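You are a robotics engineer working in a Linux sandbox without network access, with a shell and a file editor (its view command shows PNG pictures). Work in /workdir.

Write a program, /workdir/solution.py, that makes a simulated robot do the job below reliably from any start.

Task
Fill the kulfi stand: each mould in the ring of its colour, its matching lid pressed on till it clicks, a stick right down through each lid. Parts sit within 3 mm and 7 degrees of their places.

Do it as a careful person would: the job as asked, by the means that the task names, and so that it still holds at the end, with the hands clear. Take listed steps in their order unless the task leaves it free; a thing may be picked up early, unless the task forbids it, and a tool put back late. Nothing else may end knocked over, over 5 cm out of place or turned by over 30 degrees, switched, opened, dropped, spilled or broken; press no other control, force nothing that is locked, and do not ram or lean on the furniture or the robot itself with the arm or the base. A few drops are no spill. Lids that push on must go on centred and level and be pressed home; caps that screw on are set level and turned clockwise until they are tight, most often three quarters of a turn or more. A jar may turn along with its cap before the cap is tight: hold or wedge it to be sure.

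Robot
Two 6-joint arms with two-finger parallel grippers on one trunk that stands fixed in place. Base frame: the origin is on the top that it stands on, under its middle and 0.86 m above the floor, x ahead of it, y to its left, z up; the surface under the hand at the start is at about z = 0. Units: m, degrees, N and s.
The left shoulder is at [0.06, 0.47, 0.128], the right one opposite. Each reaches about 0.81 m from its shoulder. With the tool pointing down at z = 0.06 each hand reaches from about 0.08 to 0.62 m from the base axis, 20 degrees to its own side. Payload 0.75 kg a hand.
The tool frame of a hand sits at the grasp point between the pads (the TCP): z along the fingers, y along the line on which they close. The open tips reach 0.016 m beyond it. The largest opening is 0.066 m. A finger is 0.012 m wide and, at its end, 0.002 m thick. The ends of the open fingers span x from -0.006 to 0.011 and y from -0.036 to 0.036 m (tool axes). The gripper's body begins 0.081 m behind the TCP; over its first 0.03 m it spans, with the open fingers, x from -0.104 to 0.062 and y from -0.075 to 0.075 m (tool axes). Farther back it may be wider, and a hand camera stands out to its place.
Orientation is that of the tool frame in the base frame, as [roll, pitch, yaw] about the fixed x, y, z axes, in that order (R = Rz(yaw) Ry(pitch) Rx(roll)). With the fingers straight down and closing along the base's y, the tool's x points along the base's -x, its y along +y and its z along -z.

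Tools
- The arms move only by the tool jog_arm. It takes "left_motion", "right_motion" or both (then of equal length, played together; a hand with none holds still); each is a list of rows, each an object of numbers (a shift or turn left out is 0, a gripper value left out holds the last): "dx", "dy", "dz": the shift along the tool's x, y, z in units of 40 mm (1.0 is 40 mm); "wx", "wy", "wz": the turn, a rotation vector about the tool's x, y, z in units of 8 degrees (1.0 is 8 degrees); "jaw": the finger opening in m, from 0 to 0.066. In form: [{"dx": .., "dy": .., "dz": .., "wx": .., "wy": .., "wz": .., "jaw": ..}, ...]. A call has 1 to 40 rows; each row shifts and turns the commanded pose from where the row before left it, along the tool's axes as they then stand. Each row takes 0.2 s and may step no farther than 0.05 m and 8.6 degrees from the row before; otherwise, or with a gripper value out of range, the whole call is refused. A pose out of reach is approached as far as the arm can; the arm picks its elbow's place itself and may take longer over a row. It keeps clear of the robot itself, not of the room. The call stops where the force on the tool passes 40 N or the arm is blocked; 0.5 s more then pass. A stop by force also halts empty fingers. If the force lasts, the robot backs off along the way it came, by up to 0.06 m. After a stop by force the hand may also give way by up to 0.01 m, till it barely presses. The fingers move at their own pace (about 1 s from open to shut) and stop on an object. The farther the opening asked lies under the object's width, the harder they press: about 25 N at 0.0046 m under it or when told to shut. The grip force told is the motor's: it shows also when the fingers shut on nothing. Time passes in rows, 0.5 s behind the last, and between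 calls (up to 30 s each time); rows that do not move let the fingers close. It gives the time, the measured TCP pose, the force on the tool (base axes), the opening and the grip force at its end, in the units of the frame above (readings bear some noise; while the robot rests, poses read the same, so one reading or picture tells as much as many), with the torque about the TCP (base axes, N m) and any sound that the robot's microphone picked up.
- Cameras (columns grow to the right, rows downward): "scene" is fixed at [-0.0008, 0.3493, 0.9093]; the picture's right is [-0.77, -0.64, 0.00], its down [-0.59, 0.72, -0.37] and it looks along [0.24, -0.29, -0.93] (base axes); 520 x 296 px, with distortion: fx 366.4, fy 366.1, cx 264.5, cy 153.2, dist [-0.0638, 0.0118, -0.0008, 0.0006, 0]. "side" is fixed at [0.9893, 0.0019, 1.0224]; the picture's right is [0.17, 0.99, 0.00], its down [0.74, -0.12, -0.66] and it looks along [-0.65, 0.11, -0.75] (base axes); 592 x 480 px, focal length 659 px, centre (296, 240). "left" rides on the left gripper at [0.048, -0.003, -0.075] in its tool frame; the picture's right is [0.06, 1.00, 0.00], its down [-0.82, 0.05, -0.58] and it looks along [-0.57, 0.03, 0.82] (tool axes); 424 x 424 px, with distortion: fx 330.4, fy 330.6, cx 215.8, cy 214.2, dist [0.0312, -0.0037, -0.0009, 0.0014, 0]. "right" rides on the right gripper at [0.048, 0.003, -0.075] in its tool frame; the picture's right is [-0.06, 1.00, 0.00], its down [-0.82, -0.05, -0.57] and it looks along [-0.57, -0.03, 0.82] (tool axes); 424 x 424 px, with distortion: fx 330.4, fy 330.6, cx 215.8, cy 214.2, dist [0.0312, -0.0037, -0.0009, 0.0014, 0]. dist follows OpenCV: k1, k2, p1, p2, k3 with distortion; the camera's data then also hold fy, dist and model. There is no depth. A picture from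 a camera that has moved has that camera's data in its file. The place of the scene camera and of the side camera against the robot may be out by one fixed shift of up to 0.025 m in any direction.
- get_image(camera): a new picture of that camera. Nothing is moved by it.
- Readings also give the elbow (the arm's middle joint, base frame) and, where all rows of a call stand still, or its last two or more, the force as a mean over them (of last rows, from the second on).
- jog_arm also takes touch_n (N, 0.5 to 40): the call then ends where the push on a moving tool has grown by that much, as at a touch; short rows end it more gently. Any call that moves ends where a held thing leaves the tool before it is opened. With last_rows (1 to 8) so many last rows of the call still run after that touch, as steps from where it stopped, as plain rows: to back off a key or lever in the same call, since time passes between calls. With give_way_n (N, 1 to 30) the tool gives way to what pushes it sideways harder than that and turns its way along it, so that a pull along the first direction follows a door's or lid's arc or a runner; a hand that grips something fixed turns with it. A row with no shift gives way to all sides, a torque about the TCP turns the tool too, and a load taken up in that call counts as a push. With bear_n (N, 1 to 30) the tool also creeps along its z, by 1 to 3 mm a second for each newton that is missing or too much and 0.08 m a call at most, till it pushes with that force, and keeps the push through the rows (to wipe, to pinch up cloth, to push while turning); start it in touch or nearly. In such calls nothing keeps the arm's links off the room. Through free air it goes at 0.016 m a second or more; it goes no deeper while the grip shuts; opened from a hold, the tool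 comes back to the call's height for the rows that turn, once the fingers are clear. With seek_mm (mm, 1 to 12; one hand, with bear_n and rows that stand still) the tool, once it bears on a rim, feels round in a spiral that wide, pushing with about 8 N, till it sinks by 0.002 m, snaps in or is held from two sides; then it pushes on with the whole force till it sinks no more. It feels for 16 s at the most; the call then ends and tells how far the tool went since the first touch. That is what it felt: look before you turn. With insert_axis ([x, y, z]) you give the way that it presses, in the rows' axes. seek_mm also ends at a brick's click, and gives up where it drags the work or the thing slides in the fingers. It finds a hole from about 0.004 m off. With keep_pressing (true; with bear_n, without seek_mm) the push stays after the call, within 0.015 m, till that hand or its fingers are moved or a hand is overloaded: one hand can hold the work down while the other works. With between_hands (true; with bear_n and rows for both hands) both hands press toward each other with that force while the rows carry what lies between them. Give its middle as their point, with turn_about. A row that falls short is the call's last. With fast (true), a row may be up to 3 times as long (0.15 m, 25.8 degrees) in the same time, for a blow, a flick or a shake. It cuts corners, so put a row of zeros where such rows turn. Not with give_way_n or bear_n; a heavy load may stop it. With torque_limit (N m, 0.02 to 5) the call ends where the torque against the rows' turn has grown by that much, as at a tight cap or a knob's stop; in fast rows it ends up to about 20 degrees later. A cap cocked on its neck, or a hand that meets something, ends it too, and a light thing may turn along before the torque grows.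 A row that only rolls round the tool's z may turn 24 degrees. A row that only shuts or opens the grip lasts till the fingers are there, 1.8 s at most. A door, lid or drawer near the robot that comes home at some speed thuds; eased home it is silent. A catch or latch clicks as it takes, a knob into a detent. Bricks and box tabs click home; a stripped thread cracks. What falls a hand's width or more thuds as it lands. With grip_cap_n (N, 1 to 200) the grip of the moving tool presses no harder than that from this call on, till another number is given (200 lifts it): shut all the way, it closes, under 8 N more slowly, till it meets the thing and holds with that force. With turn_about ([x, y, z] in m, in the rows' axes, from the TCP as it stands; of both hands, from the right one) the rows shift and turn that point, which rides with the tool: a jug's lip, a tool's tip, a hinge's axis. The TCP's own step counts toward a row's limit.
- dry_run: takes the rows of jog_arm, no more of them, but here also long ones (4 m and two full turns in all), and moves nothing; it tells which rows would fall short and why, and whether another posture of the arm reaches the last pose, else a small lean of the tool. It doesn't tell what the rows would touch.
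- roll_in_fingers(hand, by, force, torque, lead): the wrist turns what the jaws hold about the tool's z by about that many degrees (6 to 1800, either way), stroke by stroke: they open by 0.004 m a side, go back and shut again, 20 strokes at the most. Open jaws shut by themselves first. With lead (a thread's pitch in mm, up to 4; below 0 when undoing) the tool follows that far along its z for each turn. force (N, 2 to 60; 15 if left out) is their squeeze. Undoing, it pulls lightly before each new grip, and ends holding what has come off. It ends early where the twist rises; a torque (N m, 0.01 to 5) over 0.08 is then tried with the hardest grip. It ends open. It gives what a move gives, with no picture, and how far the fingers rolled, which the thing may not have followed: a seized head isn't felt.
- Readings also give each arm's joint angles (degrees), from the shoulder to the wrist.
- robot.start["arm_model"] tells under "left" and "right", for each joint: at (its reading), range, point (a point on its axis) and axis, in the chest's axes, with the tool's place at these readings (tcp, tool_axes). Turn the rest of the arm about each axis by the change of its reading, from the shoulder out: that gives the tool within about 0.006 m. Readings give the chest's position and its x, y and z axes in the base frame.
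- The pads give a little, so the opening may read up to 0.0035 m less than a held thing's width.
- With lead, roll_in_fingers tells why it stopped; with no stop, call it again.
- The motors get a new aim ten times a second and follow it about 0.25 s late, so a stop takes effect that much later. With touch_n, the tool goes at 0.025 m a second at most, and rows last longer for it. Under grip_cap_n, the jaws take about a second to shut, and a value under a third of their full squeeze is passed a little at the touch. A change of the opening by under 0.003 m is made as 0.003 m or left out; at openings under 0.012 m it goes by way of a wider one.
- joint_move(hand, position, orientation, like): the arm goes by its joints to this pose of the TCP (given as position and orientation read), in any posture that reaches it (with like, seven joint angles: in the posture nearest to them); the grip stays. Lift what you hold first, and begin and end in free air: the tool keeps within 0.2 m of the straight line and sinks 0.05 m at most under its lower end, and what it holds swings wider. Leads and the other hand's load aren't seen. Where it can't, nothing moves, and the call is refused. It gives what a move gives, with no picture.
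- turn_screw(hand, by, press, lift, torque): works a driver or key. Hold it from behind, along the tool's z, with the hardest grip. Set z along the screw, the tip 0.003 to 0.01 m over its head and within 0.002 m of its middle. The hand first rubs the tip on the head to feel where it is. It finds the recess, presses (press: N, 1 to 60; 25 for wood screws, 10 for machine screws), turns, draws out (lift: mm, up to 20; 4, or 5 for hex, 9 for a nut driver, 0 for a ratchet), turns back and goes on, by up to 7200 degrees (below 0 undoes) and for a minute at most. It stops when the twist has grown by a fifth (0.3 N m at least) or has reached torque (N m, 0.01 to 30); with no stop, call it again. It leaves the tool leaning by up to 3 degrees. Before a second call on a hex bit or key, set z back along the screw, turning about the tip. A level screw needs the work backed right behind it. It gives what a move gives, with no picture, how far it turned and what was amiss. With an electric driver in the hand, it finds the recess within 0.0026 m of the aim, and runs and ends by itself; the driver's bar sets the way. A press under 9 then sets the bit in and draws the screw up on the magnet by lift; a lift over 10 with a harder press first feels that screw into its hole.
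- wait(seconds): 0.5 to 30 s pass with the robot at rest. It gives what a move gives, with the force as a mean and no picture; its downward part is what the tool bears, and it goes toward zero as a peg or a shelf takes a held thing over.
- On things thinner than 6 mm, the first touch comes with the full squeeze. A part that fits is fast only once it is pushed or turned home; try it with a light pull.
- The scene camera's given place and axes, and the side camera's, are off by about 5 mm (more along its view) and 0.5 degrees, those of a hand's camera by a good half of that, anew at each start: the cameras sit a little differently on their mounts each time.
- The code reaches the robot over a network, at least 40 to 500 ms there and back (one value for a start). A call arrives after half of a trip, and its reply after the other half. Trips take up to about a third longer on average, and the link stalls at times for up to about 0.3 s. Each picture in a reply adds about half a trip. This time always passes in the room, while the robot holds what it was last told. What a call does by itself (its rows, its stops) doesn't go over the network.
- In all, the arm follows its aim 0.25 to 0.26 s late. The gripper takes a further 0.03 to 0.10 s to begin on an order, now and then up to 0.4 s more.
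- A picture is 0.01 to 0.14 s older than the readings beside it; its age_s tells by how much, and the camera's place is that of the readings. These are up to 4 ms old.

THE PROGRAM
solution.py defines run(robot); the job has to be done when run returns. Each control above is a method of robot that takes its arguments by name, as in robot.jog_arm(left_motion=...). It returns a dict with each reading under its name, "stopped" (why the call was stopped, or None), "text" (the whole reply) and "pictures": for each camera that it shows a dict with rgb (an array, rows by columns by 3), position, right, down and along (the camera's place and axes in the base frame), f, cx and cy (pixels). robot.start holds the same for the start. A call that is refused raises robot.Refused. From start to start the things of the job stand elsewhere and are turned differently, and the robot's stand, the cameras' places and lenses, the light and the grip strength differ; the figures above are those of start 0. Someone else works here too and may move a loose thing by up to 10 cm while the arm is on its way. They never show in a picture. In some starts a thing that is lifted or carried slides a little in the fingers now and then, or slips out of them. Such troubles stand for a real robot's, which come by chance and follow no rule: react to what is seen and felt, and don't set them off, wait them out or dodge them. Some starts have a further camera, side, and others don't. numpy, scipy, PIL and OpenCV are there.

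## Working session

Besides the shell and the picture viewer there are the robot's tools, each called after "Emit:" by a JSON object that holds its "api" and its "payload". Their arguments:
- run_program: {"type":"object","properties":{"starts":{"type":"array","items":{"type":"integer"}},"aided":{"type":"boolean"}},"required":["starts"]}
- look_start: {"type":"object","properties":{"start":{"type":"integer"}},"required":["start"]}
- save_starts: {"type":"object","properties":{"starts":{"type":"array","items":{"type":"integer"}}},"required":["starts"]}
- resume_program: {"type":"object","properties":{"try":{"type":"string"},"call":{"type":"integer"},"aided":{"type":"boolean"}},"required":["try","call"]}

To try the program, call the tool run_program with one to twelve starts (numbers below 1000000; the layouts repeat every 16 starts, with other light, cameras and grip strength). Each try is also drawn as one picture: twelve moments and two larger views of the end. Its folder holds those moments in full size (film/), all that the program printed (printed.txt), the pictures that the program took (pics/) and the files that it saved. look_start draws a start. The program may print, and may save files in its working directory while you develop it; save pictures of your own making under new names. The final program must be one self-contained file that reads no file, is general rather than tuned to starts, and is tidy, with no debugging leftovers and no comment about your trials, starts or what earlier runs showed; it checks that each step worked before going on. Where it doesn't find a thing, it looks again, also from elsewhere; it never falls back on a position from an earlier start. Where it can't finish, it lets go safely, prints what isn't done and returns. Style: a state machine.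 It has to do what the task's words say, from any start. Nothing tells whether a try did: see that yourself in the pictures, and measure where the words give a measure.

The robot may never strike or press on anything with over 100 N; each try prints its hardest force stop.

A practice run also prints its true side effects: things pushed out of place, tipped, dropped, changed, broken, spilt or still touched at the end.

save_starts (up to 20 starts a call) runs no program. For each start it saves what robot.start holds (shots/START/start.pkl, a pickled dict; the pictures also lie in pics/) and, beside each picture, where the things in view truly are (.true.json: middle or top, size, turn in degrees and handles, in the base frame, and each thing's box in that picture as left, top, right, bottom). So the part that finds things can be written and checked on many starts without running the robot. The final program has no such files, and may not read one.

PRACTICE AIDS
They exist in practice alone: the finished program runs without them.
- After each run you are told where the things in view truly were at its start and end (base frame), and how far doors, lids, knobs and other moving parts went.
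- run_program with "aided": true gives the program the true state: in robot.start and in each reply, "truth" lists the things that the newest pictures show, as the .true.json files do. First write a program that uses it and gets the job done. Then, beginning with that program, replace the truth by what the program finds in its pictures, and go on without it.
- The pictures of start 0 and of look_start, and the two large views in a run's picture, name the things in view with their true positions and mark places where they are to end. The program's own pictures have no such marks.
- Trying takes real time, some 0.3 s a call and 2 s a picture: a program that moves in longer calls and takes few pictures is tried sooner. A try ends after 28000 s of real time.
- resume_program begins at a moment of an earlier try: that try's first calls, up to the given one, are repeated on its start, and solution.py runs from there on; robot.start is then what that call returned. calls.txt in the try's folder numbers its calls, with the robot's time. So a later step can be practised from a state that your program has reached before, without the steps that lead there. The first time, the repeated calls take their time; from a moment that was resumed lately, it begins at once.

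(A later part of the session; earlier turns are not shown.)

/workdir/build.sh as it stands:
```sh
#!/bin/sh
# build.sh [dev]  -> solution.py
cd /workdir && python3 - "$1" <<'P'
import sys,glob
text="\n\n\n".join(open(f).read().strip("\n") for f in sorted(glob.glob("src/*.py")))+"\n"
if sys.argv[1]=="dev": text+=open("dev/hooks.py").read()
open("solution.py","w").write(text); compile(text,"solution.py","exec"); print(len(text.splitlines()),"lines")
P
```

```bash
cd /workdir && cat src/d_plan.py && cat dev/hooks.py
```

```text
# ------------------------------------------------------------------------------------- planning

def box_points(*spans):
    """Points on the faces of a box that has these spans along x, y and z."""
    grid = np.stack(np.meshgrid(*[np.linspace(a, b, int((b - a) / 0.016) + 2) for a, b in spans]), -1).reshape(-1, 3)
    return grid[np.any((grid == grid.min(0)) | (grid == grid.max(0)), axis=1)]


def finger_points(gap):
    return np.vstack([piece[:4] + share * (piece[4:] - piece[:4])
                      for piece in finger_pieces(gap) for share in np.linspace(0, 1.35, 12)])


def outside(excess):
    """The signed distance from a body, given by how far a point exceeds each of its bounds."""
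    return np.linalg.norm(np.maximum(excess, 0), axis=0) + np.minimum(np.max(excess, axis=0), 0)


HAND_BODY = np.vstack([box_points((-0.035, 0.035), (-0.075, 0.075), (-0.111, -0.081)),     # the fingers' rail
                       box_points((-0.104, 0.062), (-0.03, 0.03), (-0.125, -0.081)),       # bracket and camera
                       box_points((-0.035, 0.035), (-0.035, 0.035), (-0.24, -0.125))])     # wrist
SIGHT = unit([-0.48, 0.0, 0.88])       # in the tool frame: the line from the camera that the fingers leave free
BACK_OFF, HOVER = 0.07, 0.025


@dataclass(frozen=True)
class Handling:
    """How a kind of part is taken: where along it, how wide and how hard, and what opening shows a hold."""
    heights: tuple      # the first for putting it in place, the others only for moving it to a better spot
    opening: float
    force: float
    hold: tuple
    lift: float

    @property
    def height(self):
        return self.heights[0]


HANDLING = {"mould": Handling((0.066, 0.045, 0.03, 0.018), OPEN, 22, (0.027, 0.046), 0.05),
            "lid": Handling((0.016,), 0.036, 22, (0.010, 0.018), 0.04),
            "stick": Handling((0.096,), 0.036, 22, (0.009, 0.016), 0.055)}


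class Area:
    """The work area around the stand. Anything may stand beyond it, so the arm stays inside."""

    def __init__(self, stand):
        across = toward(stand.heading - 90)
        self.pose = Pose(stand.centre * [1, 1, 0], rot_z(np.radians(stand.heading - 90 * np.sign(across[0]))))
        self.far, self.wide = 0.225, 0.38

    def local(self, points):
        return self.pose.inverse().apply(points)

    def holds(self, place, level):
        """Can a part rest there: on the top within reach of the work, or else on the stand?"""
        x, y, _ = self.local(place)
        if level > BOARD_TOP:
            return abs(x) < STAND_SIZE[1] and abs(y) < STAND_SIZE[0] / 2 + 0.02
        return -0.4 < x < self.far + 0.05 and abs(y) < self.wide + 0.03

    def take_in(self, part):
        x, y, _ = self.local(part.middle)
        self.far, self.wide = max(self.far, x + 0.05), max(self.wide, abs(y) + 0.1)


class Planner:
    """Chooses poses and paths that the arm reaches with ease and that keep clear of all that is known."""

    def __init__(self, hand, area, parts, failed_grips=()):
        self.hand, self.area, self.failed_grips = hand, area, failed_grips
        shoulder = hand.chain.shoulder * [1, 1, 0]
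        cones = [(shoulder, UP, 0.016, 0.11, 0.11), (shoulder, UP, 0.17, 0.07, 0.07),
                 (shoulder - [0.12, 0, 0], UP, 0.07, 0.07, 0.07),
                 (np.zeros(3), UP, 0.07, 0.055, 0.04), (np.zeros(3), unit([-0.25, 0, 1]), 0.9, 0.03, 0.03)]
        for part in parts:
            for piece in SHAPES[part.kind]:
                radii, heights = np.transpose(piece)
                ends = radii if len(piece) == 2 else [radii.max()] * 2
                cones.append((part.at(heights[0]), part.axis, heights[-1] - heights[0], *ends))
        self.cones = [np.array(column) for column in zip(*cones)]

    def room(self, points):
        """How far the nearest of these points is from the robot's base and mast, the things and the area's bounds."""
        foot, axis, length, low, high = self.cones
        along = points @ axis.T - (foot * axis).sum(1)
        apart = (points ** 2).sum(1)[:, None] - 2 * points @ foot.T + (foot ** 2).sum(1) - along ** 2
        radial = np.sqrt(np.maximum(apart, 0)) - low - (high - low) * np.clip(along / length, 0, 1)
        x, y, z = self.area.local(points).T
        stand = [np.abs(x) - STAND_SIZE[1] / 2, np.abs(y) - STAND_SIZE[0] / 2, z - RING_TOP]
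        return min(outside([radial, np.maximum(-along, along - length)]).min(), outside(stand).min(),
                   self.area.far - x.max(), self.area.wide - np.abs(y).max())

    def slack(self, joints, gap, held=None, free=False):
        """The room that the arm has in this posture; in `free` flight the fingers also keep off the top."""
        pose, chain = self.hand.pose_at(joints), self.hand.chain
        body, fingers = pose.apply(HAND_BODY), pose.apply(finger_points(gap))
        if held is not None:
            fingers = np.vstack([fingers, *held.carried(pose).pieces(10)])
        upper = chain.elbow(joints) - chain.shoulder
        ahead = np.vstack([body[HAND_BODY[:, 2] > -0.13], fingers]) - chain.shoulder
        off_arm = np.linalg.norm(ahead - np.clip(ahead @ upper / (upper @ upper), 0, 1)[:, None] * upper, axis=1).min()
        off_base = np.linalg.norm(backed_off(pose, 0.06).p - chain.shoulder + 0.078 * UP)
        return min(self.room(body) - 0.006, body[:, 2].min() - BOARD_TOP - 0.006, off_arm - 0.05, off_base - 0.175,
                   self.room(fingers) + 0.003, fingers[:, 2].min() - BOARD_TOP if free else 1.0)

    def strain(self, poses, gap, held=None, free=False):
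        """How awkward a run of poses is for the arm; infinite where it cannot take them."""
        postures = [self.hand.joints_for(pose) for pose in poses]
        if not all(Chain.allows(q) and abs(q[4]) > 0.2 and q[4] * postures[0][4] > 0 for q in postures):
            return np.inf
        _, lift, elbow, roll, pitch, twist = np.degrees(postures).T
        cramp = np.maximum([-30 - lift, 45 - elbow, elbow - 150, 35 - np.abs(pitch)], 0)
        cost = (((cramp / 18) ** 2).sum(0) + (roll / 70) ** 2 + (twist / 250) ** 2).max()
        slack = min(self.slack(joints, gap, held, free) for joints in postures)
        outreach = max(self.area.local(pose.apply(HAND_BODY))[:, 0].max() for pose in poses) - self.area.far + 0.055
        return np.inf if slack < 0.004 else cost + 4 * max(1 - slack / 0.025, 0) ** 2 + (max(outreach, 0) / 0.013) ** 2

    def grips(self, part, lean, height=None):
        """Poses that take a part with the fingers at this angle to its axis, the easiest first."""
        handling, found = HANDLING[part.kind], []
        for turn in range(0, 360, 15):
            grip = grip_pose(part, frame_about(part.axis) @ aim(turn, lean), height or handling.height)
            if grip is not None:
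                poses = [grip, backed_off(grip), grip.shifted(handling.lift * UP)]
                failures = sum(np.linalg.norm(other.p - grip.p) < 0.015 and np.trace(other.R.T @ grip.R) > 2.92
                               for other in self.failed_grips)
                found.append((self.strain(poses, handling.opening) + (grip.R[2, 1] / 0.3) ** 2 + 6 * failures, grip))
        return sorted((pair for pair in found if pair[0] < np.inf), key=lambda pair: pair[0])

    def release(self, held, goal, rise):
        """The easiest pose that sets a held part down as `goal`, coming from `rise` above, and its cost."""
        upright = turn_onto(held.axis, UP)
        poses = [pose_for(held, goal, frame_about(goal.axis) @ rot_z(np.radians(turn)) @ upright)
                 for turn in range(0, 360, 15)]
        costs = [self.strain([pose, pose.shifted(rise * UP), backed_off(pose, 0.04)], HANDLING[held.kind].opening)
                 + (pose.R[2, 1] / 0.3) ** 2 if pose.R[2, 2] < 0.05 else np.inf for pose in poses]
        return min(costs), poses[int(np.argmin(costs))]

    def transfer(self, part, goal, rise, leans=range(-100, 101, 5)):
        """The grip that best serves to bring a part to its seat, with its cost; no grip if there is none."""
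        best = (np.inf, None)
        for lean in sorted(leans, key=abs):
            cost = (lean / 40) ** 2
            if cost > best[0]:
                break
            for strain, grip in self.grips(part, lean)[:1]:
                held = part.carried(grip.inverse())
                blind = goal.sunk > 0 and not self.hand.sees(held)
                cost += strain + self.release(held, goal, rise)[0] + blind * (20 if part.kind == "stick" else 8)
                best = min(best, (cost, grip), key=lambda pair: pair[0])
        return best

    def errand(self, part, seat, rise):
        """A grip for a part; and, where no grip serves its seat well, a spot to lay it down on for a second grip."""
        cost, grip = self.transfer(part, seat, rise)
        if cost > (10 if part.kind == "mould" else 16):
            firsts = [(strain + 40 * abs(height - HANDLING[part.kind].height), first)
                      for height in HANDLING[part.kind].heights for lean in range(-130, 131, 10)
                      for strain, first in self.grips(part, lean, height)[:1]]
            spots = [(self.transfer(spot, seat, rise, (0, -35, 35, -55, 55, -65, 65))[0], spot)
                     for spot in self.spots(part) if (spot.tilt > 45) == (part.tilt > 45 and part.kind != "lid")]
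            for strain, first in sorted(firsts, key=lambda pair: pair[0])[:4]:
                for onward, spot in sorted(spots, key=lambda pair: pair[0]):
                    if max(strain, onward, self.release(part.carried(first.inverse()), spot, HOVER)[0]) < min(cost, 30):
                        return first, spot
        if grip is None:
            raise Setback(f"the {part.name} cannot be reached")
        return grip, None

    def spots(self, part):
        """The ways in which a part can be left at the roomiest places on the board."""
        places = [self.area.pose.apply([x, y, BOARD_TOP]) for x in (-0.095, 0.095) for y in np.arange(-0.15, 0.2, 0.05)]
        places.sort(key=lambda place: 0.05 * place[0] - min(self.room(place[None] + 0.02 * UP), 0.06))
        ways = attitudes(part.kind, part.colour)[slice(1, None, 2) if part.kind == "stick" else slice(None)]
        spots = [way.shifted(place - way.middle * [1, 1, 0]) for place in places[:3] for way in ways]
        return [spot for spot in spots if self.room(np.vstack(spot.pieces(10))) > 0.01]

    def refuge(self, held):
        """The spot on which a held part is most easily left."""
        cost, spot = min(((self.release(held, spot, HOVER)[0] + (spot.tilt > 45), spot) for spot in self.spots(held)),
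                         key=lambda pair: pair[0], default=(np.inf, None))
        if cost == np.inf:
            raise Setback(f"there is no place to leave the {held.name}")
        return spot

    def viewpoint(self, point, distance, heading, slant, held=None):
        """A pose from which the camera sees a point, looking about this way and this far off the vertical."""
        best = (np.inf, None)
        options = [((swing / 35) ** 2 + (tip / 14) ** 2 + ((scale - 1) / 0.15) ** 2, swing, tip, scale)
                   for swing in range(-180, 180, 15) for tip in range(-20, 31, 10) for scale in (0.85, 1, 1.2)]
        for cost, swing, tip, scale in sorted(options):
            if cost > best[0]:
                break
            R = aim(heading + swing, slant + tip - angle_between(SIGHT, UP))
            pose = Pose(point - R @ (self.hand.mount.p + scale * distance * SIGHT), R)
            best = min(best, (cost + self.strain([pose], OPEN, held, free=True), pose), key=lambda pair: pair[0])
        return best[1]

    def route(self, target, gap, held=None):
        """The lowest path to a pose that has as much room as its two ends allow."""
        start, end = self.hand.joints, self.hand.joints_for(target)
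        if end is None:
            raise Setback("out of reach")
        wanted = min(0.022, *(self.slack(joints, gap, held, free=True) - 0.002 for joints in (start, end)))
        best = (-np.inf, None)
        for height in (0.0, 0.03, 0.06, 0.1, 0.15, 0.2):
            top = max(self.hand.pose.p[2], target.p[2]) + height - 0.03
            stops = [self.hand.raised(joints, max(top - self.hand.pose_at(joints).p[2], height / 2)) for joints in (start, end)]
            path = joint_path([start, *stops, end] if height else [start, end])
            slack = min(self.slack(joints, gap, held, free=True) for joints in path)
            best = max(best, (slack, path), key=lambda pair: pair[0])
            if slack >= wanted:
                break
        if best[0] < min(wanted, 0.003):
            raise Setback("no free way")
        return best[1]


def backed_off(pose, distance=BACK_OFF):
    return pose.shifted(-distance * pose.R[:, 2])


def pose_for(held, goal, R):
    """The tool pose, turned as nearly like R as may be, that puts a held part where `goal` is."""
    R = turn_onto(R @ held.axis, goal.axis) @ R
    return Pose(goal.foot - R @ held.foot, R)


def grip_pose(part, R, height):
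    """The pose with this rotation that takes a part at this height, the fingertips just clear of what is under them."""
    if R[2, 2] > -0.5:
        return None
    height -= 0.006 * (part.kind == "mould") * np.linalg.norm(np.cross(R[:, 2], part.axis))
    pose = Pose(part.at(height) - R @ GRIP_POINT, R)
    tips = pose.apply(np.vstack([piece[:4] for piece in finger_pieces(HANDLING[part.kind].opening)]))
    if part.kind == "lid":
        over_disc = ((tips - part.at(LID_DISC)) @ part.axis).min()
        return pose.shifted((0.001 - over_disc) * part.axis) if R[:, 2] @ part.axis < -0.41 else None
    lift = max(part.bottom + 0.002 - tips[:, 2].min(), 0.0) if part.tilt > 45 else 0.0
    return pose.shifted(lift * UP) if lift < 0.008 else None


# ---- development hooks (never part of the final program)
import pickle as _pk, time as _tm, traceback as _tb
np.set_printoptions(linewidth=220, suppress=True, precision=1)
class _Rec:
    def __init__(s, robot):
        s.r = robot; s.start = robot.start; s.Refused = robot.Refused; s.log = [('start', {}, robot.start)]; s.f = open('log.txt', 'w'); s.clock = 0
    def __getattr__(s, n):
        def call(**k):
            r = getattr(s.r, n)(**k); s.log.append((n, k, {a: b for a, b in r.items() if a != 'text'})); s.clock = r.get('clock', s.clock)
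            ex = {a: b for a, b in r.items() if not a.startswith(('left_', 'right_', 'chest', 'clock', 'text', 'truth', 'pictures', 'left joints', 'right joints', 'taken', 'stops so far')) and b is not None}
            if ex: say('   #', n, ex)
            return r
        return call
RB = JOB = None
def say(*a):
    if RB: print(f'{len(RB.log)-1:3d} {RB.clock:4.0f}', *a, file=RB.f); RB.f.flush()
def _pr(p): return 'None' if p is None else f'{p.name} mid {p.middle*1000} ax {p.axis*57.3}'
def _true(p):
    r = next((r for n, k, r in RB.log[::-1] if n == 'get_image'), RB.start)
    name = {'mould': f'{p.colour} kulfi mould', 'lid': f'{p.colour} mould lid', 'stick': 'kulfi stick'}.get(p.kind)
    ts = [t for t in r.get('truth', []) if t['name'] == name]
    if not ts or JOB.stand is None: return ''
    G = Pose(JOB.stand.centre * [1, 1, 0], rot_z(np.radians((JOB.stand.heading + 45) % 90 - 45))) @ Pose(np.array([-0.32, -round(JOB.stand.centre[1] * 20) / 20, 0]), np.eye(3))
    t = min(ts, key=lambda t: np.linalg.norm(G.apply(t['centre']) - p.middle))
    return f"| err {(p.middle - G.apply(t['centre']))*1000} tilt {p.tilt:.0f}/{t['tilt']}"
def _annotate(view, parts, tag, scale=2):
    im = cv2.resize(view.rgb[..., ::-1].astype(np.uint8), None, fx=scale, fy=scale, interpolation=cv2.INTER_CUBIC)
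    for c in cv2.findContours(cv2.resize(view.hidden.astype(np.uint8), None, fx=scale, fy=scale), cv2.RETR_LIST, cv2.CHAIN_APPROX_NONE)[0]: cv2.drawContours(im, [c], 0, (90, 90, 90), 1)
    for p in parts:
        if p is None or ((p.middle - view.camera.p) @ view.camera.R[:, 2]) < 0.02: continue
        for q in view.project(view.outline(p)[0])[::2]: cv2.circle(im, tuple(np.round(((q + 0.5) * scale - 0.5) * 8).astype(int).tolist()), 8, (255, 255, 255), -1, cv2.LINE_AA, 3)
    cv2.putText(im, f'{view.n} {tag}', (8, 28), 0, 0.9, (0, 255, 255), 2)
    cv2.imwrite(f'a{view.n:03d}_{tag}.jpg', im)
_STATE = ['']; _VIEWS = []
def _wrap(cls, name, after):
    f = getattr(cls, name)
    def g(self, *a, **k):
        r = f(self, *a, **k); after(self, r, *a, **k); return r
    setattr(cls, name, g)
def _looked(h, v): v.n = len(RB.log) - 1; _VIEWS.append(v); del _VIEWS[:-12]
_wrap(Hand, 'look', _looked)
def _pose(P):
    z = P.R[:, 2]; hd = heading_of(np.cross(P.R[:, 1], UP)); return f"{P.p*1000} hd {hd:.0f} ln {np.degrees(np.arctan2(z@toward(hd),-z[2])):.0f}"
def _moved(h, r, path, jaw=None, **o):
    if h is JOB.hand: say('     mv', len(path), _pose(h.pose), 'lead', (h.pose_at(h.aimed).p - h.pose.p) * 1000, 'F', h.force, 'gap %.1f' % (h.gap * 1000), 'q', np.degrees(h.joints).round().astype(int).tolist() if len(path) > 8 else '')
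_wrap(Hand, 'follow', _moved)
_wrap(Hand, "lower", lambda h, r, target, *a, **k: say('    lowered: miss', (h.pose.p - target.p) * 1000, 'F', h.force))
_wrap(Hand, 'settle', lambda h, r, target, point, *a: say('    settled: miss', (h.pose.apply(point) - target.apply(point)) * 1000))
_wrap(Calibration, 'add', lambda c, r, v: say('    cal', r, 'err %.2f' % c.error if c.views else '', np.degrees(c.hand.errors[:6]), c.hand.errors[6:9] * 1000, 'z %.1f' % (c.hand.errors[12] * 1e3), c.stand.centre * 1000, '%.2f' % c.stand.heading))
_fit_part = fit_part; _FITS = []; _QUIET = []
_fit_held = Hand.fit_held
def _held(h, view, held, clutter):
    _QUIET.append(1); _FITS.clear(); r = _fit_held(h, view, held, clutter); _QUIET.clear()
    p = None if r is None else r.carried(h.pose)
    f = max(_FITS, key=lambda f: f.quality) if r is None else min(_FITS, key=lambda f: np.linalg.norm(f.part.foot - p.foot))
    say('    held', _pr(p), 'lean %.1f' % np.degrees(np.arctan2(r.axis[0], -r.axis[2])) if r else '', 'slid', None if r is None else (r.at(HANDLING[r.kind].height) - JOB.gripped.at(HANDLING[r.kind].height)) * 1000, 'seen %.2f q %.2f n%d' % (f.seen, f.quality, len(_FITS)), _true(f.part))
    _annotate(view, [f.part], _STATE[0]); return r
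Hand.fit_held = _held
def fit_part(views, guess, *a, **k):
    f = _fit_part(views, guess, *a, **k)
    _FITS.append(f)
    if len(views) == 1 and not _QUIET:
        say('    fit', _pr(f.part), 'moved', (f.part.middle - guess.middle) * 1000, 'seen %.2f q %.2f' % (f.seen, f.quality), _true(f.part)); _annotate(views[0], [f.part], _STATE[0])
    return f
def _still(j, r, view, part):
    say('    still', r, np.array(view.overlap(part, view.labels(part.colour))) * 100)
    if not r or _STATE[0] == 'take': _annotate(view, [part], _STATE[0])
_wrap(Job, 'still_there', _still)
def _state(name):
    f = getattr(Job, name)
    def g(self):
        _STATE[0] = name; t = _tm.process_time()
        if name != 'choose': say(name.upper(), self.step, self.tries[self.step])
        r = f(self)
        if name == 'survey':
            for p in self.loose: say('  loose', _pr(p), _true(p))
            say('  seated', ' '.join(f'{c[0]}{k[0]}:%.1f/%+.1f/%.0f' % (*np.multiply(self.misfit(p, (k, c)), 1000), p.tilt) for (k, c), p in self.seated.items()), 'cpu %.1f' % (_tm.process_time() - t))
            for v in _VIEWS[-len(TOUR):]: _annotate(v, self.loose + list(self.seated.values()), 'survey')
        return r
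    setattr(Job, name, g)
for _n in ('prepare', 'survey', 'choose', 'approach', 'take', 'carry', 'enter', 'set_down', 'check', 'press', 'recover', 'finish'): _state(_n)
_print = print
def print(*a, **k):
    _print(*a, **k)
    if 'file' not in k: say('!!!', *a)
def run(robot):
    global RB, JOB
    RB = _Rec(robot); JOB = Job(RB)
    try: JOB.run()
    except Exception: say(_tb.format_exc()); raise
    finally: _pk.dump(RB.log, open('log.pkl', 'wb'))
```

```bash
cd /workdir && cat src/b_vision.py
```

```text
# --------------------------------------------------------------------------------------- vision

UNKNOWN = 2
BLUR = 0.4      # by how many pixels blur and shading may shift all the edges of a part


def disc(radius):
    return cv2.getStructuringElement(cv2.MORPH_ELLIPSE, (2 * radius + 1,) * 2)


def grown(mask, radius):
    return cv2.dilate(mask.astype(np.uint8), disc(radius)) > 0


def draw_hulls(size, hulls):
    image = np.zeros(size, np.uint8)
    for pixels in hulls:
        cv2.fillConvexPoly(image, cv2.convexHull(np.int32(pixels * 8 + 0.5)), 1, shift=3)
    return image > 0


def camera_pose(picture):
    u, _, v = np.linalg.svd(np.column_stack([picture["right"], picture["down"], picture["along"]]))
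    return Pose(np.array(picture["position"], float), u @ v)


class View:
    """A picture with the place of its camera, and the pixels that the fingers hide."""

    def __init__(self, picture, camera):
        self.camera = camera
        self.rgb = np.asarray(picture["rgb"], np.float32)
        self.size = self.rgb.shape[:2]
        self.focal = np.array([picture["f"], picture.get("fy", picture["f"])])
        self.centre = np.array([picture["cx"], picture["cy"]])
        self.distortion = np.array(picture.get("dist", np.zeros(5)), float)
        self.hsv = cv2.cvtColor(cv2.GaussianBlur(self.rgb, (0, 0), 0.7) / 255, cv2.COLOR_RGB2HSV)
        self.hidden = np.zeros(self.size, bool)
        self.joints = None

    def chroma(self, colour):
        """A channel that is high on this colour, and near zero on grey and on the other colours."""
        r, g, b = np.moveaxis(self.rgb, 2, 0)
        measures = {"red": [r - g, r - b], "green": [g - r, g - b], "blue": [b - r, b - (r + g) / 2],
                    "yellow": [r - b, g - b], "wood": [r - b, 1.7 * (g - b), 2 * b - r / 2]}
        return np.maximum(np.min(measures[colour], axis=0), 0)

    def mask(self, colour):
        hue, tolerance, saturation = HUES[colour]
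        return ((np.abs(wrap(self.hsv[..., 0] - hue)) < tolerance) & (self.hsv[..., 1] > saturation)
                & (self.hsv[..., 1] * self.hsv[..., 2] > (0.13 if colour == "wood" else 0.05)) & ~self.hidden)

    def project(self, points):
        local = (np.asarray(points) - self.camera.p) @ self.camera.R
        depth = np.maximum(local[..., 2], 1e-3)
        x, y = local[..., 0] / depth, local[..., 1] / depth
        k1, k2, p1, p2, k3 = self.distortion
        r2 = np.minimum(x * x + y * y, 2.0)
        k = 1 + r2 * (k1 + r2 * (k2 + r2 * k3))
        skew = np.where(r2 < 2.0, 1.0, 0.0)
        bent = [x * k + skew * (2 * p1 * x * y + p2 * (r2 + 2 * x * x)),
                y * k + skew * (p1 * (r2 + 2 * y * y) + 2 * p2 * x * y)]
        return np.clip(np.stack(bent, -1) * self.focal + self.centre, -1e4, 1e4)

    def on_level(self, pixel, z):
        """Where the ray through a pixel meets the height z; None where it looks away."""
        matrix = np.array([[self.focal[0], 0, self.centre[0]], [0, self.focal[1], self.centre[1]], [0, 0, 1]])
        x, y = cv2.undistortPoints(np.array([[pixel]], float), matrix, self.distortion)[0, 0]
        ray = self.camera.R @ [x, y, 1]
        return self.camera.p + ray * (z - self.camera.p[2]) / ray[2] if ray[2] < -0.1 else None

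    def sample(self, image, pixels, outside=0.0):
        return map_coordinates(np.asarray(image, np.float32), [pixels[..., 1], pixels[..., 0]], order=1, cval=outside)

    def shows(self, pixels):
        return self.sample(self.hidden, pixels, 1.0) < 0.01

    def silhouette(self, pieces, grow):
        ahead = [points for points in pieces if ((points - self.camera.p) @ self.camera.R[:, 2]).min() > 0.005]
        return grown(draw_hulls(self.size, [self.project(points) for points in ahead]), grow)

    def cover(self, parts, grow):
        return self.silhouette([piece for part in parts for piece in part.pieces(24)], grow)

    def labels(self, colour, known=()):
        """For each pixel: is it of this colour, is it background, or can nothing be told (UNKNOWN)?"""
        labels = self.mask(colour).astype(np.uint8)
        others = np.any([self.mask(other) for other in COLOURS if other != colour], axis=0) & (labels == 0)
        dark = (self.hsv[..., 2] < 0.13) & (labels == 0)
        labels[others | dark | self.hidden | self.cover(known, 2)] = UNKNOWN
        return labels

    def overlap(self, part, labels):
        """The share of a part that can be judged here, how much of that has its colour, and how much around it."""
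        hulls = [self.project(points) for points in part.pieces(16)]
        low, high = np.floor(np.vstack(hulls).min(0)) - 6, np.ceil(np.vstack(hulls).max(0)) + 6
        if np.any(high < 0) or np.any(low > self.size[::-1]) or np.any(high - low > 700):
            return 0.0, 0.0, 0.0
        patch = cv2.warpAffine(labels, np.column_stack([np.eye(2), -low]), np.int32(high - low).tolist(),
                               flags=cv2.INTER_NEAREST, borderValue=UNKNOWN)
        inside = draw_hulls(patch.shape, [hull - low for hull in hulls])
        within, around = patch[inside], patch[grown(inside, 4) & ~grown(inside, 1)]
        within, around = within[within != UNKNOWN], around[around != UNKNOWN]
        return len(within) / max(inside.sum(), 1), within.sum() / (len(within) + 1), around.sum() / (len(around) + 1)

    def outline(self, part):
        """Points along a part's outline in this picture, and their outward normals."""
        hulls, runs = [], []
        for points in part.pieces():
            pixels = self.project(points)
            order = cv2.convexHull(np.float32(pixels), returnPoints=False)[:, 0]
            order = np.append(order, order[0])
            steps = np.diff(pixels[order], axis=0)
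            run = np.append(0, np.cumsum(np.linalg.norm(steps, axis=1) + 1e-9))
            marks = np.linspace(0, run[-1], int(np.clip(run[-1] / 2, 4, 200)), endpoint=False)
            i = np.searchsorted(run, marks, "right") - 1
            share = ((marks - run[i]) / (run[i + 1] - run[i]))[:, None]
            normals = steps[i][:, ::-1] * [1, -1] / (run[i + 1] - run[i])[:, None]
            runs.append((points[order[i]] * (1 - share) + points[order[i + 1]] * share, normals))
            hulls.append(np.float32(pixels[order]))
        for k, (points, normals) in enumerate(runs):
            for hull in hulls[:k] + hulls[k + 1:]:
                free = [cv2.pointPolygonTest(hull, pixel, True) < -2 for pixel in self.project(points).tolist()]
                points, normals = points[free], normals[free]
            runs[k] = (points, normals)
        return np.vstack([run[0] for run in runs]), np.vstack([run[1] for run in runs])

    def bore(self, lid):
        """Points round the hole in a lid, and their inward normals; none where the hole cannot be made out."""
        rim = Pose(lid.foot, frame_about(lid.axis)).apply(circle(BORE_RADIUS, BORE_TOP, 24))
        pixels = self.project(rim)
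        inward = pixels.mean(0) - pixels
        radii = np.linalg.norm(inward, axis=1)
        plain = radii.min() > 3 and angle_between(lid.axis, self.camera.p - lid.foot) < 48
        return (rim, inward / radii[:, None]) if plain else (rim[:0], inward[:0])

    def worth(self, part, points, normals):
        """How much each of a part's edge points counts. Only a stick's very end tells how far it reaches."""
        onward = self.project(part.foot) - self.project(part.middle)
        end = ((points - part.foot) @ part.axis < POINT_LENGTH + 0.001) & (normals @ onward > 0.8 * np.linalg.norm(onward))
        return np.where(end & (part.kind == "stick"), 12.0, 1.0)

    def edges(self, colour, pixels, normals, reach, shaded=True):
        """Where a colour ends along each normal, to a fraction of a pixel; if `shaded`, its shadows count with it."""
        along = np.arange(-reach - 5, reach + 5.1, 0.5)
        line = pixels[:, None] + normals[:, None] * along[:, None]
        across = (normals[:, ::-1] * [1, -1])[:, None]

        def drops(channel):
            profile = sum(self.sample(channel, line + k * across, np.nan) for k in (-1, 0, 1)) / 3
            return np.nan_to_num(profile[:, :-4] - profile[:, 4:], nan=-1e3)

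        chroma, along = self.chroma(colour), along[2:-2]
        drop = drops(chroma)
        purity = drops(chroma / (self.rgb.max(2) + 25)) if shaded else drop
        rough = np.argmax(np.where(np.abs(along) <= reach, purity, -1e4), axis=1)
        best = np.argmax(np.where(np.abs(along - along[rough, None] + 0.5) <= 1, drop, -1e4), axis=1)
        window = np.clip(best[:, None] + np.arange(-3, 4), 0, len(along) - 1)
        near = np.take_along_axis(drop, window, 1)
        weight = np.clip(near - near[:, 3:4] / 2, 1e-9, None)
        found = pixels + normals * ((weight * along[window]).sum(1) / weight.sum(1))[:, None]
        clear = (near[:, 3] > 7) & (near[:, 3] >= near[:, 2:5].max(1)) & (near.min(1) > -500)
        return found, clear & self.shows(found)


@dataclass
class Fit:
    """A part as measured: the share of its outline that was in view, and of that the share found."""
    part: Part
    seen: float
    quality: float


def fit_part(views, guess, shift, tilt, reaches=(8, 5, 3, 2), clutter=(), about=None):
    """Move a guessed part till its edges lie on the colour edges of the views.

    `shift` and `tilt` (degrees) tell how far the guess may be out, along and about the axes of the pose `about`.
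    `clutter` lists parts that hide this one or merge with it; their pixels are left out.
    """
    about = about or Pose(guess.middle, np.eye(3))
    spread = np.append(np.broadcast_to(shift, 3), np.radians(np.broadcast_to(tilt, 3)))
    covers = [view.cover(clutter, 3) for view in views]

    def motion(x):
        return about @ Pose(x[:3] * spread[:3], from_rotvec(x[3:6] * spread[3:])) @ about.inverse()

    def misses(x, matches):
        moved = motion(x)
        return BLUR * x[6] + np.concatenate([((view.project(moved.apply(points)) - found) * normals).sum(1)
                                             for view, points, found, normals in matches])

    x = np.zeros(7)
    for reach in reaches:
        matches, counts, total, visible = [], [], 0, 0
        part, back = guess.carried(motion(x)), motion(x).inverse()
        for view, cover in zip(views, covers):
            for outer in (True, False) if part.kind == "lid" else (True,):
                points, normals = view.outline(part) if outer else view.bore(part)
                pixels, worth = view.project(points), view.worth(part, points, normals)
                shown = view.shows(pixels) & ~(outer & (view.sample(cover, pixels) > 0.01))
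                found, clear = view.edges(part.colour, pixels, normals, reach, outer and part.kind != "stick")
                keep = shown & clear
                matches.append((view, back.apply(points[keep]), found[keep], normals[keep]))
                counts, total, visible = np.append(counts, worth[keep]), total + worth.sum(), visible + worth[shown].sum()
        if len(counts) < 10:
            return Fit(guess, visible / max(total, 1), 0.0)
        for _ in range(4):
            error = misses(x, matches)
            slope = np.column_stack([(misses(x + 1e-3 * e, matches) - error) / 1e-3 for e in np.eye(7)])
            weight = 0.3 * counts / (1 + (error / (0.3 * reach)) ** 2)
            x = x - np.linalg.solve(slope.T @ (slope * weight[:, None]) + np.eye(7), slope.T @ (weight * error) + x)
    return Fit(guess.carried(motion(x)), visible / total, float(counts @ (np.abs(misses(x, matches)) < 1.2) / visible))


def level_grid(centre, half, step):
    span = np.arange(-half, half + step / 2, step)
    x, y = np.meshgrid(span, span, indexing="ij")
    return centre + np.stack([x, y, np.zeros_like(x)], -1)


def find_ring(view, colour, centre, half):
    """The middle of the best empty ring of this colour around a place, or None."""
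    step = 0.002
    grid = level_grid(np.array([centre[0], centre[1], RING_TOP]), half + 0.04, step)
    top_down = view.sample(view.mask(colour), view.project(grid))
    radius = np.linalg.norm(level_grid(np.zeros(3), 0.038, step), axis=-1)
    band = (radius > RING_INNER + 0.001) & (radius < RING_OUTER - 0.001)
    hole, around = radius < RING_INNER - 0.005, (radius > RING_OUTER + 0.003) & (radius < 0.038)
    kernel = band / band.sum() - hole / hole.sum() - around / around.sum()
    score = cv2.filter2D(top_down, -1, np.float32(kernel), borderType=cv2.BORDER_CONSTANT)
    best = np.unravel_index(np.argmax(score), score.shape)
    return grid[best] if score[best] > 0.45 else None


@dataclass
class Stand:
    """The stand's middle at ring height, the heading of its row, and each colour's place in the row."""
    centre: np.ndarray
    heading: float
    slots: dict

    @property
    def pose(self):
        return Pose(self.centre, rot_z(np.radians(self.heading)))

    def local(self, colour):
        return np.array([self.slots[colour] * RING_PITCH, 0.0, 0.0])

    def ring(self, colour):
        return Part("ring", colour, self.pose.apply(self.local(colour)), UP)


def find_stand(view):
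    """The stand, if the view shows its four rings in a row."""
    rings = [find_ring(view, colour, (0.35, 0.0), 0.65) for colour in COLOURS]
    if any(ring is None for ring in rings):
        return None
    centre = np.mean(rings, axis=0)
    row = unit(max((a - b for a in rings for b in rings), key=np.linalg.norm))
    places = np.argsort(np.argsort((rings - centre) @ row)) - 1.5
    stand = Stand(centre, heading_of(row), dict(zip(COLOURS, places)))
    even = all(flat_distance(stand.ring(colour).foot, ring) < 0.015 for colour, ring in zip(COLOURS, rings))
    return stand if even else None


def ring_marks(view, stand, colour, reach):
    """Edge points of an empty ring: where they lie on the stand, where in the picture, and their normals."""
    marks = []
    for radius, outward in ((RING_OUTER, 1), (RING_INNER, -1)):
        radial = circle(1.0, 0.0, 40)
        points = stand.local(colour) + radius * radial
        if outward < 0:
            far_wall = ((stand.pose.inverse().apply(view.camera.p) - points) * radial).sum(1) < 0
            points[far_wall, 2] -= RING_DEPTH
        pixels = view.project(stand.pose.apply(points))
        tangents = view.project(stand.pose.apply(points + 1e-4 * np.cross(UP, radial))) - pixels
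        normals = -outward * tangents[:, ::-1] * [1, -1] / (np.linalg.norm(tangents, axis=1)[:, None] + 1e-12)
        found, clear = view.edges(colour, pixels, normals, reach)
        marks.append(np.hstack([points, found, normals])[clear])
    return np.vstack(marks)


def attitudes(kind, colour):
    """The ways in which a loose part can come to rest, each standing on the origin."""
    slope, count = {"mould": (0.09, 12), "stick": (0.055, 24), "lid": (0.0, 0)}[kind]
    axes = [UP] + [unit(toward(360 * k / count) + slope * UP) for k in range(count)]
    parts = [Part(kind, colour, np.zeros(3), axis) for axis in axes]
    return [part.shifted(-part.bottom * UP) for part in parts]


class Search:
    """Finds the loose parts of one colour that agree with all of several views."""

    def __init__(self, views, colour, known, area):
        self.views, self.colour, self.known, self.area = views, colour, list(known), area
        self.labels = [view.labels(colour, known) for view in views]

    def score(self, part):
        seen, filled, spilt = np.transpose([view.overlap(part, own) for view, own in zip(self.views, self.labels)])
        return float(seen @ (filled - 0.7 * spilt) / (seen.sum() + 0.4))

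    def blobs(self, view, labels):
        """The middles of the patches that are about as large as a part, or as a stick's knob."""
        scale = view.focal[0] / (view.camera.p[2] * 1.15)
        least, most, necks = (0.008, 0.035, (0.004, 0.0055)) if self.colour == "wood" else (0.022, 0.085, (0.001,))
        middles = []
        for neck in necks:
            mask = cv2.morphologyEx(np.uint8(labels == 1), cv2.MORPH_OPEN, disc(max(1, round(neck * scale))))
            for contour in cv2.findContours(mask, cv2.RETR_EXTERNAL, cv2.CHAIN_APPROX_SIMPLE)[0]:
                moments = cv2.moments(cv2.convexHull(contour))
                if least < np.sqrt(moments["m00"]) / scale < most:
                    middle = np.array([moments["m10"], moments["m01"]]) / moments["m00"]
                    middles += [] if any(np.linalg.norm(middle - other) < 4 for other in middles) else [middle]
        return middles

    def guesses(self, kind):
        """For each patch in each view, the resting places of such a part that would explain it best."""
        resting = attitudes(kind, self.colour)
        for view, labels in zip(self.views, self.labels):
            for pixel in self.blobs(view, labels):
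                rated = []
                for part in resting:
                    mark = part.at({"mould": 0.042, "lid": 0.008, "stick": 0.094}[kind])
                    for level in (BOARD_TOP - 0.002, RING_TOP):
                        place = view.on_level(pixel, level + mark[2])
                        if place is not None and self.area.holds(place, level):
                            guess = part.shifted(place - mark)
                            guess.sunk = HOLDER_DEPTH * (kind == "stick" and part.tilt < 1)
                            seen, filled, spilt = view.overlap(guess, labels)
                            rated.append((np.sqrt(seen) * (filled - spilt) + (part.tilt < 1), guess))
                yield from (guess for _, guess in sorted(rated, key=lambda pair: -pair[0])[:3])

    def find(self, kinds):
        """The best match among these kinds of part, which is then set aside; None if nothing matches."""
        best, best_merit = None, 0.0
        for kind in kinds:
            tried = []
            for guess in sorted(self.guesses(kind), key=self.score, reverse=True):
                if any(np.linalg.norm(guess.middle - other.middle) < 0.008 and angle_between(guess.axis, other.axis) < 10
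                       for other in tried):
                    continue
                tried.append(guess)
                upright = kind == "stick" and guess.tilt < 1
                fit = fit_part(self.views, guess, (0.008, 0.008, 0.001 if upright else 0.004), 0.7 if upright else 12,
                               (12, 8, 5, 3, 2), self.known)
                score = self.score(fit.part)
                if min(score, fit.quality) > 0.45 and score + fit.quality > best_merit:
                    best, best_merit = fit.part, score + fit.quality
                if score + fit.quality > (1.25 if kind == "stick" else 1.6) or len(tried) == 6:
                    break
        if best is not None:
            self.known.append(best)
            for view, labels in zip(self.views, self.labels):
                labels[view.cover([best], 3)] = UNKNOWN
        return best
```

```bash
cd /workdir && ./build.sh dev && ls runs | tail -3
```

```text
1620 lines
016_start2
016_start3
016_start9
```

Emit:
{"api": "run_program", "payload": {"starts": [0,1,4,7], "aided": true}}

```text
start 0: the program ran to its end; ended at 1487 s after 765 calls; force stops 0; side effects: none; picture: runs/017_start0/film.png
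truly, at the start (base frame, m): red kulfi mould middle [0.213, 0.127, 0.046], turned -23.0 degrees; kulfi stick middle [0.236, -0.025, 0.062], turned -90.0 degrees; yellow kulfi mould middle [0.133, 0.318, 0.018], turned -113.0 degrees; kulfi stick middle [0.296, -0.024, 0.062], turned -90.0 degrees; green kulfi mould middle [0.22, 0.065, 0.046], turned -90.0 degrees; kulfi stick middle [0.356, -0.024, 0.062], turned -90.0 degrees; blue kulfi mould middle [0.184, 0.227, 0.046], turned 148.0 degrees; kulfi stick middle [0.416, -0.024, 0.062], turned -90.0 degrees; red mould lid middle [0.38, 0.39, 0.02], turned 38.0 degrees; yellow mould lid middle [0.481, 0.098, 0.018], turned -116.0 degrees; green mould lid middle [0.265, 0.415, 0.02], turned -90.0 degrees; blue mould lid middle [0.396, 0.267, 0.02], turned -85.0 degrees; coconut scraper crank middle [0.46, -0.177, 0.11], turned to 0.0 degrees (shut 0.0, open 360.0); grey parts board middle [0.325, 0.2, 0.024], turned -90.0 degrees; kulfi stand middle [0.32, 0.2, 0.032], turned -90.0 degrees; lime press lever middle [0.655, 0.38, 0.307], turned to 100.0 degrees (shut 0.0, open 100.0)
truly, at the end (base frame, m): red kulfi mould middle [0.32, 0.301, 0.055], turned 11.0 degrees; kulfi stick middle [0.091, 0.357, 0.005], turned -93.0 degrees; yellow kulfi mould middle [0.32, 0.234, 0.055], turned 50.0 degrees; kulfi stick middle [0.32, 0.098, 0.08], turned -179.0 degrees; green kulfi mould middle [0.321, 0.167, 0.055], turned -70.0 degrees; kulfi stick middle [0.32, 0.234, 0.08], turned -70.0 degrees; blue kulfi mould middle [0.32, 0.098, 0.055], turned 148.0 degrees; kulfi stick middle [0.32, 0.301, 0.08], turned 43.0 degrees; red mould lid middle [0.32, 0.301, 0.095], turned 3.0 degrees; yellow mould lid middle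 [0.32, 0.234, 0.095], turned 20.0 degrees; green mould lid middle [0.321, 0.167, 0.095], turned -118.0 degrees; blue mould lid middle [0.32, 0.098, 0.095], turned 32.0 degrees; spice box lid middle [0.3, -0.53, 0.072], turned -90.0 degrees; kulfi stand middle [0.32, 0.2, 0.032], turned -90.0 degrees; grey parts board middle [0.325, 0.2, 0.024], turned -90.0 degrees; round spice box middle [0.3, -0.53, 0.028], turned -90.0 degrees
truly, parts that move: coconut scraper crank turns from 0 (shut) to 360 (open) degrees: 0 at the start, 0 to 0 on the way, 0 at the end; lime press lever turns from 0 (shut) to 100 (open) degrees: 100 at the start, 100 to 100 on the way, 100 at the end; coffee mill crank turns from 0 (shut) to 360 (open) degrees: 0 at the start, 0 to 0 on the way, 0 at the end
enter: the green mould has been pushed aside
enter: the green mould has turned in the fingers
enter: the green mould has been pushed aside
enter: the green mould has been pushed aside
enter: the green mould has been pushed aside
enter: the blue mould has been pushed aside
enter: the blue mould has been pushed aside
enter: the stick does not go in
enter: the stick has turned in the fingers
enter: the stick does not go in
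enter: the stick does not go in
carry: there is no place to leave the stick
carry: there is no place to leave the stick
carry: there is no place to leave the stick
carry: there is no place to leave the stick
carry: there is no place to leave the stick
carry: there is no place to leave the stick
carry: there is no place to leave the stick
carry: there is no place to leave the stick
approach: the stick cannot be reached
approach: the stick cannot be reached
approach: the stick cannot be reached
approach: the stick cannot be reached
approach: the stick cannot be reached
approach: the stick cannot be reached
approach: the stick cannot be reached
Not done: the stick at the green ring

start 1: the program ran to its end; ended at 837 s after 488 calls; force stops 0; side effects: none; picture: runs/017_start1/film.png
truly, at the start (base frame, m): red kulfi mould middle [0.184, 0.134, 0.046], turned -109.0 degrees; kulfi stick middle [0.236, -0.025, 0.062], turned -90.0 degrees; yellow kulfi mould middle [0.22, 0.335, 0.046], turned -90.0 degrees; kulfi stick middle [0.296, -0.024, 0.062], turned -90.0 degrees; green kulfi mould middle [0.22, 0.065, 0.046], turned -90.0 degrees; kulfi stick middle [0.356, -0.024, 0.062], turned -90.0 degrees; blue kulfi mould middle [0.22, 0.245, 0.046], turned -90.0 degrees; kulfi stick middle [0.416, -0.024, 0.062], turned -90.0 degrees; red mould lid middle [0.368, 0.439, 0.02], turned -80.0 degrees; yellow mould lid middle [0.422, 0.049, 0.02], turned 76.0 degrees; green mould lid middle [0.265, 0.415, 0.02], turned -90.0 degrees; blue mould lid middle [0.482, 0.277, 0.018], turned 76.0 degrees; coconut scraper crank middle [0.46, -0.177, 0.11], turned to 0.0 degrees (shut 0.0, open 360.0); grey parts board middle [0.325, 0.2, 0.024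], turned -90.0 degrees; kulfi stand middle [0.32, 0.2, 0.032], turned -90.0 degrees; coconut half middle [0.24, -0.24, 0.025], turned -90.0 degrees
truly, at the end (base frame, m): red kulfi mould middle [0.32, 0.302, 0.055], turned -72.0 degrees; kulfi stick middle [0.32, 0.098, 0.08], turned -67.0 degrees; yellow kulfi mould middle [0.319, 0.234, 0.055], turned -104.0 degrees; kulfi stick middle [0.32, 0.165, 0.08], turned -83.0 degrees; green kulfi mould middle [0.32, 0.165, 0.055], turned -83.0 degrees; kulfi stick middle [0.319, 0.234, 0.08], turned -71.0 degrees; blue kulfi mould middle [0.32, 0.099, 0.055], turned -91.0 degrees; kulfi stick middle [0.32, 0.301, 0.08], turned -127.0 degrees; red mould lid middle [0.32, 0.302, 0.095], turned -106.0 degrees; yellow mould lid middle [0.319, 0.234, 0.095], turned 97.0 degrees; green mould lid middle [0.32, 0.165, 0.095], turned -127.0 degrees; blue mould lid middle [0.32, 0.099, 0.095], turned -75.0 degrees; spice box lid middle [0.3, -0.53, 0.072], turned -90.0 degrees; kulfi stand middle [0.32, 0.2, 0.032], turned -90.0 degrees; grey parts board middle [0.325, 0.2, 0.024], turned -90.0 degrees; round spice box middle [0.3, -0.53, 0.028], turned -90.0 degrees
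truly, parts that move: coconut scraper crank turns from 0 (shut) to 360 (open) degrees: 0 at the start, 0 to 0 on the way, 0 at the end; lime press lever turns from 0 (shut) to 100 (open) degrees: 100 at the start, 100 to 100 on the way, 100 at the end; coffee mill crank turns from 0 (shut) to 360 (open) degrees: 0 at the start, 0 to 0 on the way, 0 at the end
enter: the green mould has been pushed aside
enter: the green mould has been pushed aside
enter: the blue mould has been pushed aside
enter: the blue mould has been pushed aside
enter: the blue mould has been pushed aside
enter: the blue mould has been pushed aside
The stand is filled.

start 4: the program ran to its end; ended at 604 s after 332 calls; force stops 0; side effects: none; picture: runs/017_start4/film.png
truly, at the start (base frame, m): red kulfi mould middle [0.176, 0.132, 0.046], turned 47.0 degrees; kulfi stick middle [0.236, -0.024, 0.062], turned -90.0 degrees; yellow kulfi mould middle [0.236, 0.31, 0.046], turned -9.0 degrees; kulfi stick middle [0.296, -0.024, 0.062], turned -90.0 degrees; green kulfi mould middle [0.233, 0.038, 0.046], turned -87.0 degrees; kulfi stick middle [0.356, -0.024, 0.062], turned -90.0 degrees; blue kulfi mould middle [0.198, 0.221, 0.046], turned 170.0 degrees; kulfi stick middle [0.416, -0.025, 0.062], turned -90.0 degrees; red mould lid middle [0.355, 0.415, 0.02], turned -90.0 degrees; yellow mould lid middle [0.452, 0.082, 0.02], turned 77.0 degrees; green mould lid middle [0.265, 0.415, 0.02], turned -90.0 degrees; blue mould lid middle [0.442, 0.286, 0.02], turned 105.0 degrees; spice box lid middle [0.3, -0.53, 0.072], turned -90.0 degrees; round spice box middle [0.3, -0.53, 0.028], turned -90.0 degrees; kulfi stand middle [0.32, 0.2, 0.032], turned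 -90.0 degrees; peanut meal bowl middle [0.2, -0.34, 0.019], turned -90.0 degrees
truly, at the end (base frame, m): red kulfi mould middle [0.32, 0.302, 0.055], turned 84.0 degrees; kulfi stick middle [0.32, 0.097, 0.08], turned -70.0 degrees; yellow kulfi mould middle [0.32, 0.233, 0.055], turned -31.0 degrees; kulfi stick middle [0.32, 0.165, 0.08], turned -74.0 degrees; green kulfi mould middle [0.32, 0.166, 0.055], turned -79.0 degrees; kulfi stick middle [0.32, 0.233, 0.08], turned -61.0 degrees; blue kulfi mould middle [0.32, 0.098, 0.055], turned 162.0 degrees; kulfi stick middle [0.321, 0.302, 0.08], turned -126.0 degrees; red mould lid middle [0.32, 0.302, 0.095], turned -112.0 degrees; yellow mould lid middle [0.32, 0.233, 0.095], turned -170.0 degrees; green mould lid middle [0.32, 0.166, 0.095], turned -114.0 degrees; blue mould lid middle [0.32, 0.098, 0.095], turned -164.0 degrees; spice box lid middle [0.3, -0.53, 0.072], turned -90.0 degrees; kulfi stand middle [0.32, 0.2, 0.032], turned -90.0 degrees; grey parts board middle [0.325, 0.2, 0.024], turned -90.0 degrees; round spice box middle [0.3, -0.53, 0.028], turned -90.0 degrees
truly, parts that move: lime press lever turns from 0 (shut) to 100 (open) degrees: 100 at the start, 100 to 100 on the way, 100 at the end; coffee mill crank turns from 0 (shut) to 360 (open) degrees: 0 at the start, 0 to 0 on the way, 0 at the end; coconut scraper crank turns from 0 (shut) to 360 (open) degrees: 0 at the start, 0 to 0 on the way, 0 at the end
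The stand is filled.

start 7: the program ran to its end; ended at 1026 s after 481 calls; force stops 0; side effects: none; picture: runs/017_start7/film.png
truly, at the start (base frame, m): red kulfi mould middle [0.12, 0.07, 0.018], turned 85.0 degrees; kulfi stick middle [0.236, -0.074, 0.062], turned -90.0 degrees; yellow kulfi mould middle [0.12, 0.344, 0.018], turned 83.0 degrees; kulfi stick middle [0.296, -0.074, 0.062], turned -90.0 degrees; green kulfi mould middle [0.188, -0.046, 0.046], turned 9.0 degrees; kulfi stick middle [0.356, -0.074, 0.062], turned -90.0 degrees; blue kulfi mould middle [0.208, 0.219, 0.046], turned -147.0 degrees; kulfi stick middle [0.416, -0.075, 0.062], turned -90.0 degrees; red mould lid middle [0.355, 0.365, 0.02], turned -90.0 degrees; yellow mould lid middle [0.45, 0.038, 0.02], turned -159.0 degrees; green mould lid middle [0.265, 0.365, 0.02], turned -90.0 degrees; blue mould lid middle [0.438, 0.268, 0.02], turned -172.0 degrees; grey parts board middle [0.325, 0.15, 0.024], turned -90.0 degrees; kulfi stand middle [0.32, 0.15, 0.032], turned -90.0 degrees; lime press lever middle [0.655, 0.33, 0.307], turned to 100.0 degrees (shut 0.0, open 100.0); coconut scraper crank middle [0.46, -0.227, 0.11], turned to 0.0 degrees (shut 0.0, open 360.0)
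truly, at the end (base frame, m): red kulfi mould middle [0.32, 0.251, 0.055], turned -127.0 degrees; kulfi stick middle [0.32, 0.047, 0.08], turned -82.0 degrees; yellow kulfi mould middle [0.319, 0.184, 0.055], turned -97.0 degrees; kulfi stick middle [0.32, 0.116, 0.08], turned -82.0 degrees; green kulfi mould middle [0.32, 0.116, 0.055], turned 15.0 degrees; kulfi stick middle [0.319, 0.184, 0.08], turned 66.0 degrees; blue kulfi mould middle [0.32, 0.047, 0.055], turned -144.0 degrees; kulfi stick middle [0.32, 0.251, 0.08], turned 38.0 degrees; red mould lid middle [0.32, 0.251, 0.095], turned -118.0 degrees; yellow mould lid middle [0.319, 0.184, 0.095], turned -53.0 degrees; green mould lid middle [0.32, 0.116, 0.095], turned -127.0 degrees; blue mould lid middle [0.32, 0.047, 0.095], turned -161.0 degrees; kulfi stand middle [0.32, 0.15, 0.032], turned -90.0 degrees; spice box lid middle [0.3, -0.58, 0.072], turned -90.0 degrees; grey parts board middle [0.325, 0.15, 0.024], turned -90.0 degrees; round spice box middle [0.3, -0.58, 0.028], turned -90.0 degrees
truly, parts that move: lime press lever turns from 0 (shut) to 100 (open) degrees: 100 at the start, 100 to 100 on the way, 100 at the end; coconut scraper crank turns from 0 (shut) to 360 (open) degrees: 0 at the start, 0 to 0 on the way, 0 at the end; coffee mill crank turns from 0 (shut) to 360 (open) degrees: 0 at the start, 0 to 0 on the way, 0 at the end; right west serving drawer slides from 0 (shut) to 290 (open) mm: 0 at the start, 0 to 0 on the way, 0 at the end
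enter: the green mould has been pushed aside
enter: the green mould has been pushed aside
enter: the green mould has turned in the fingers
enter: the blue mould has been pushed aside
The stand is filled.
```

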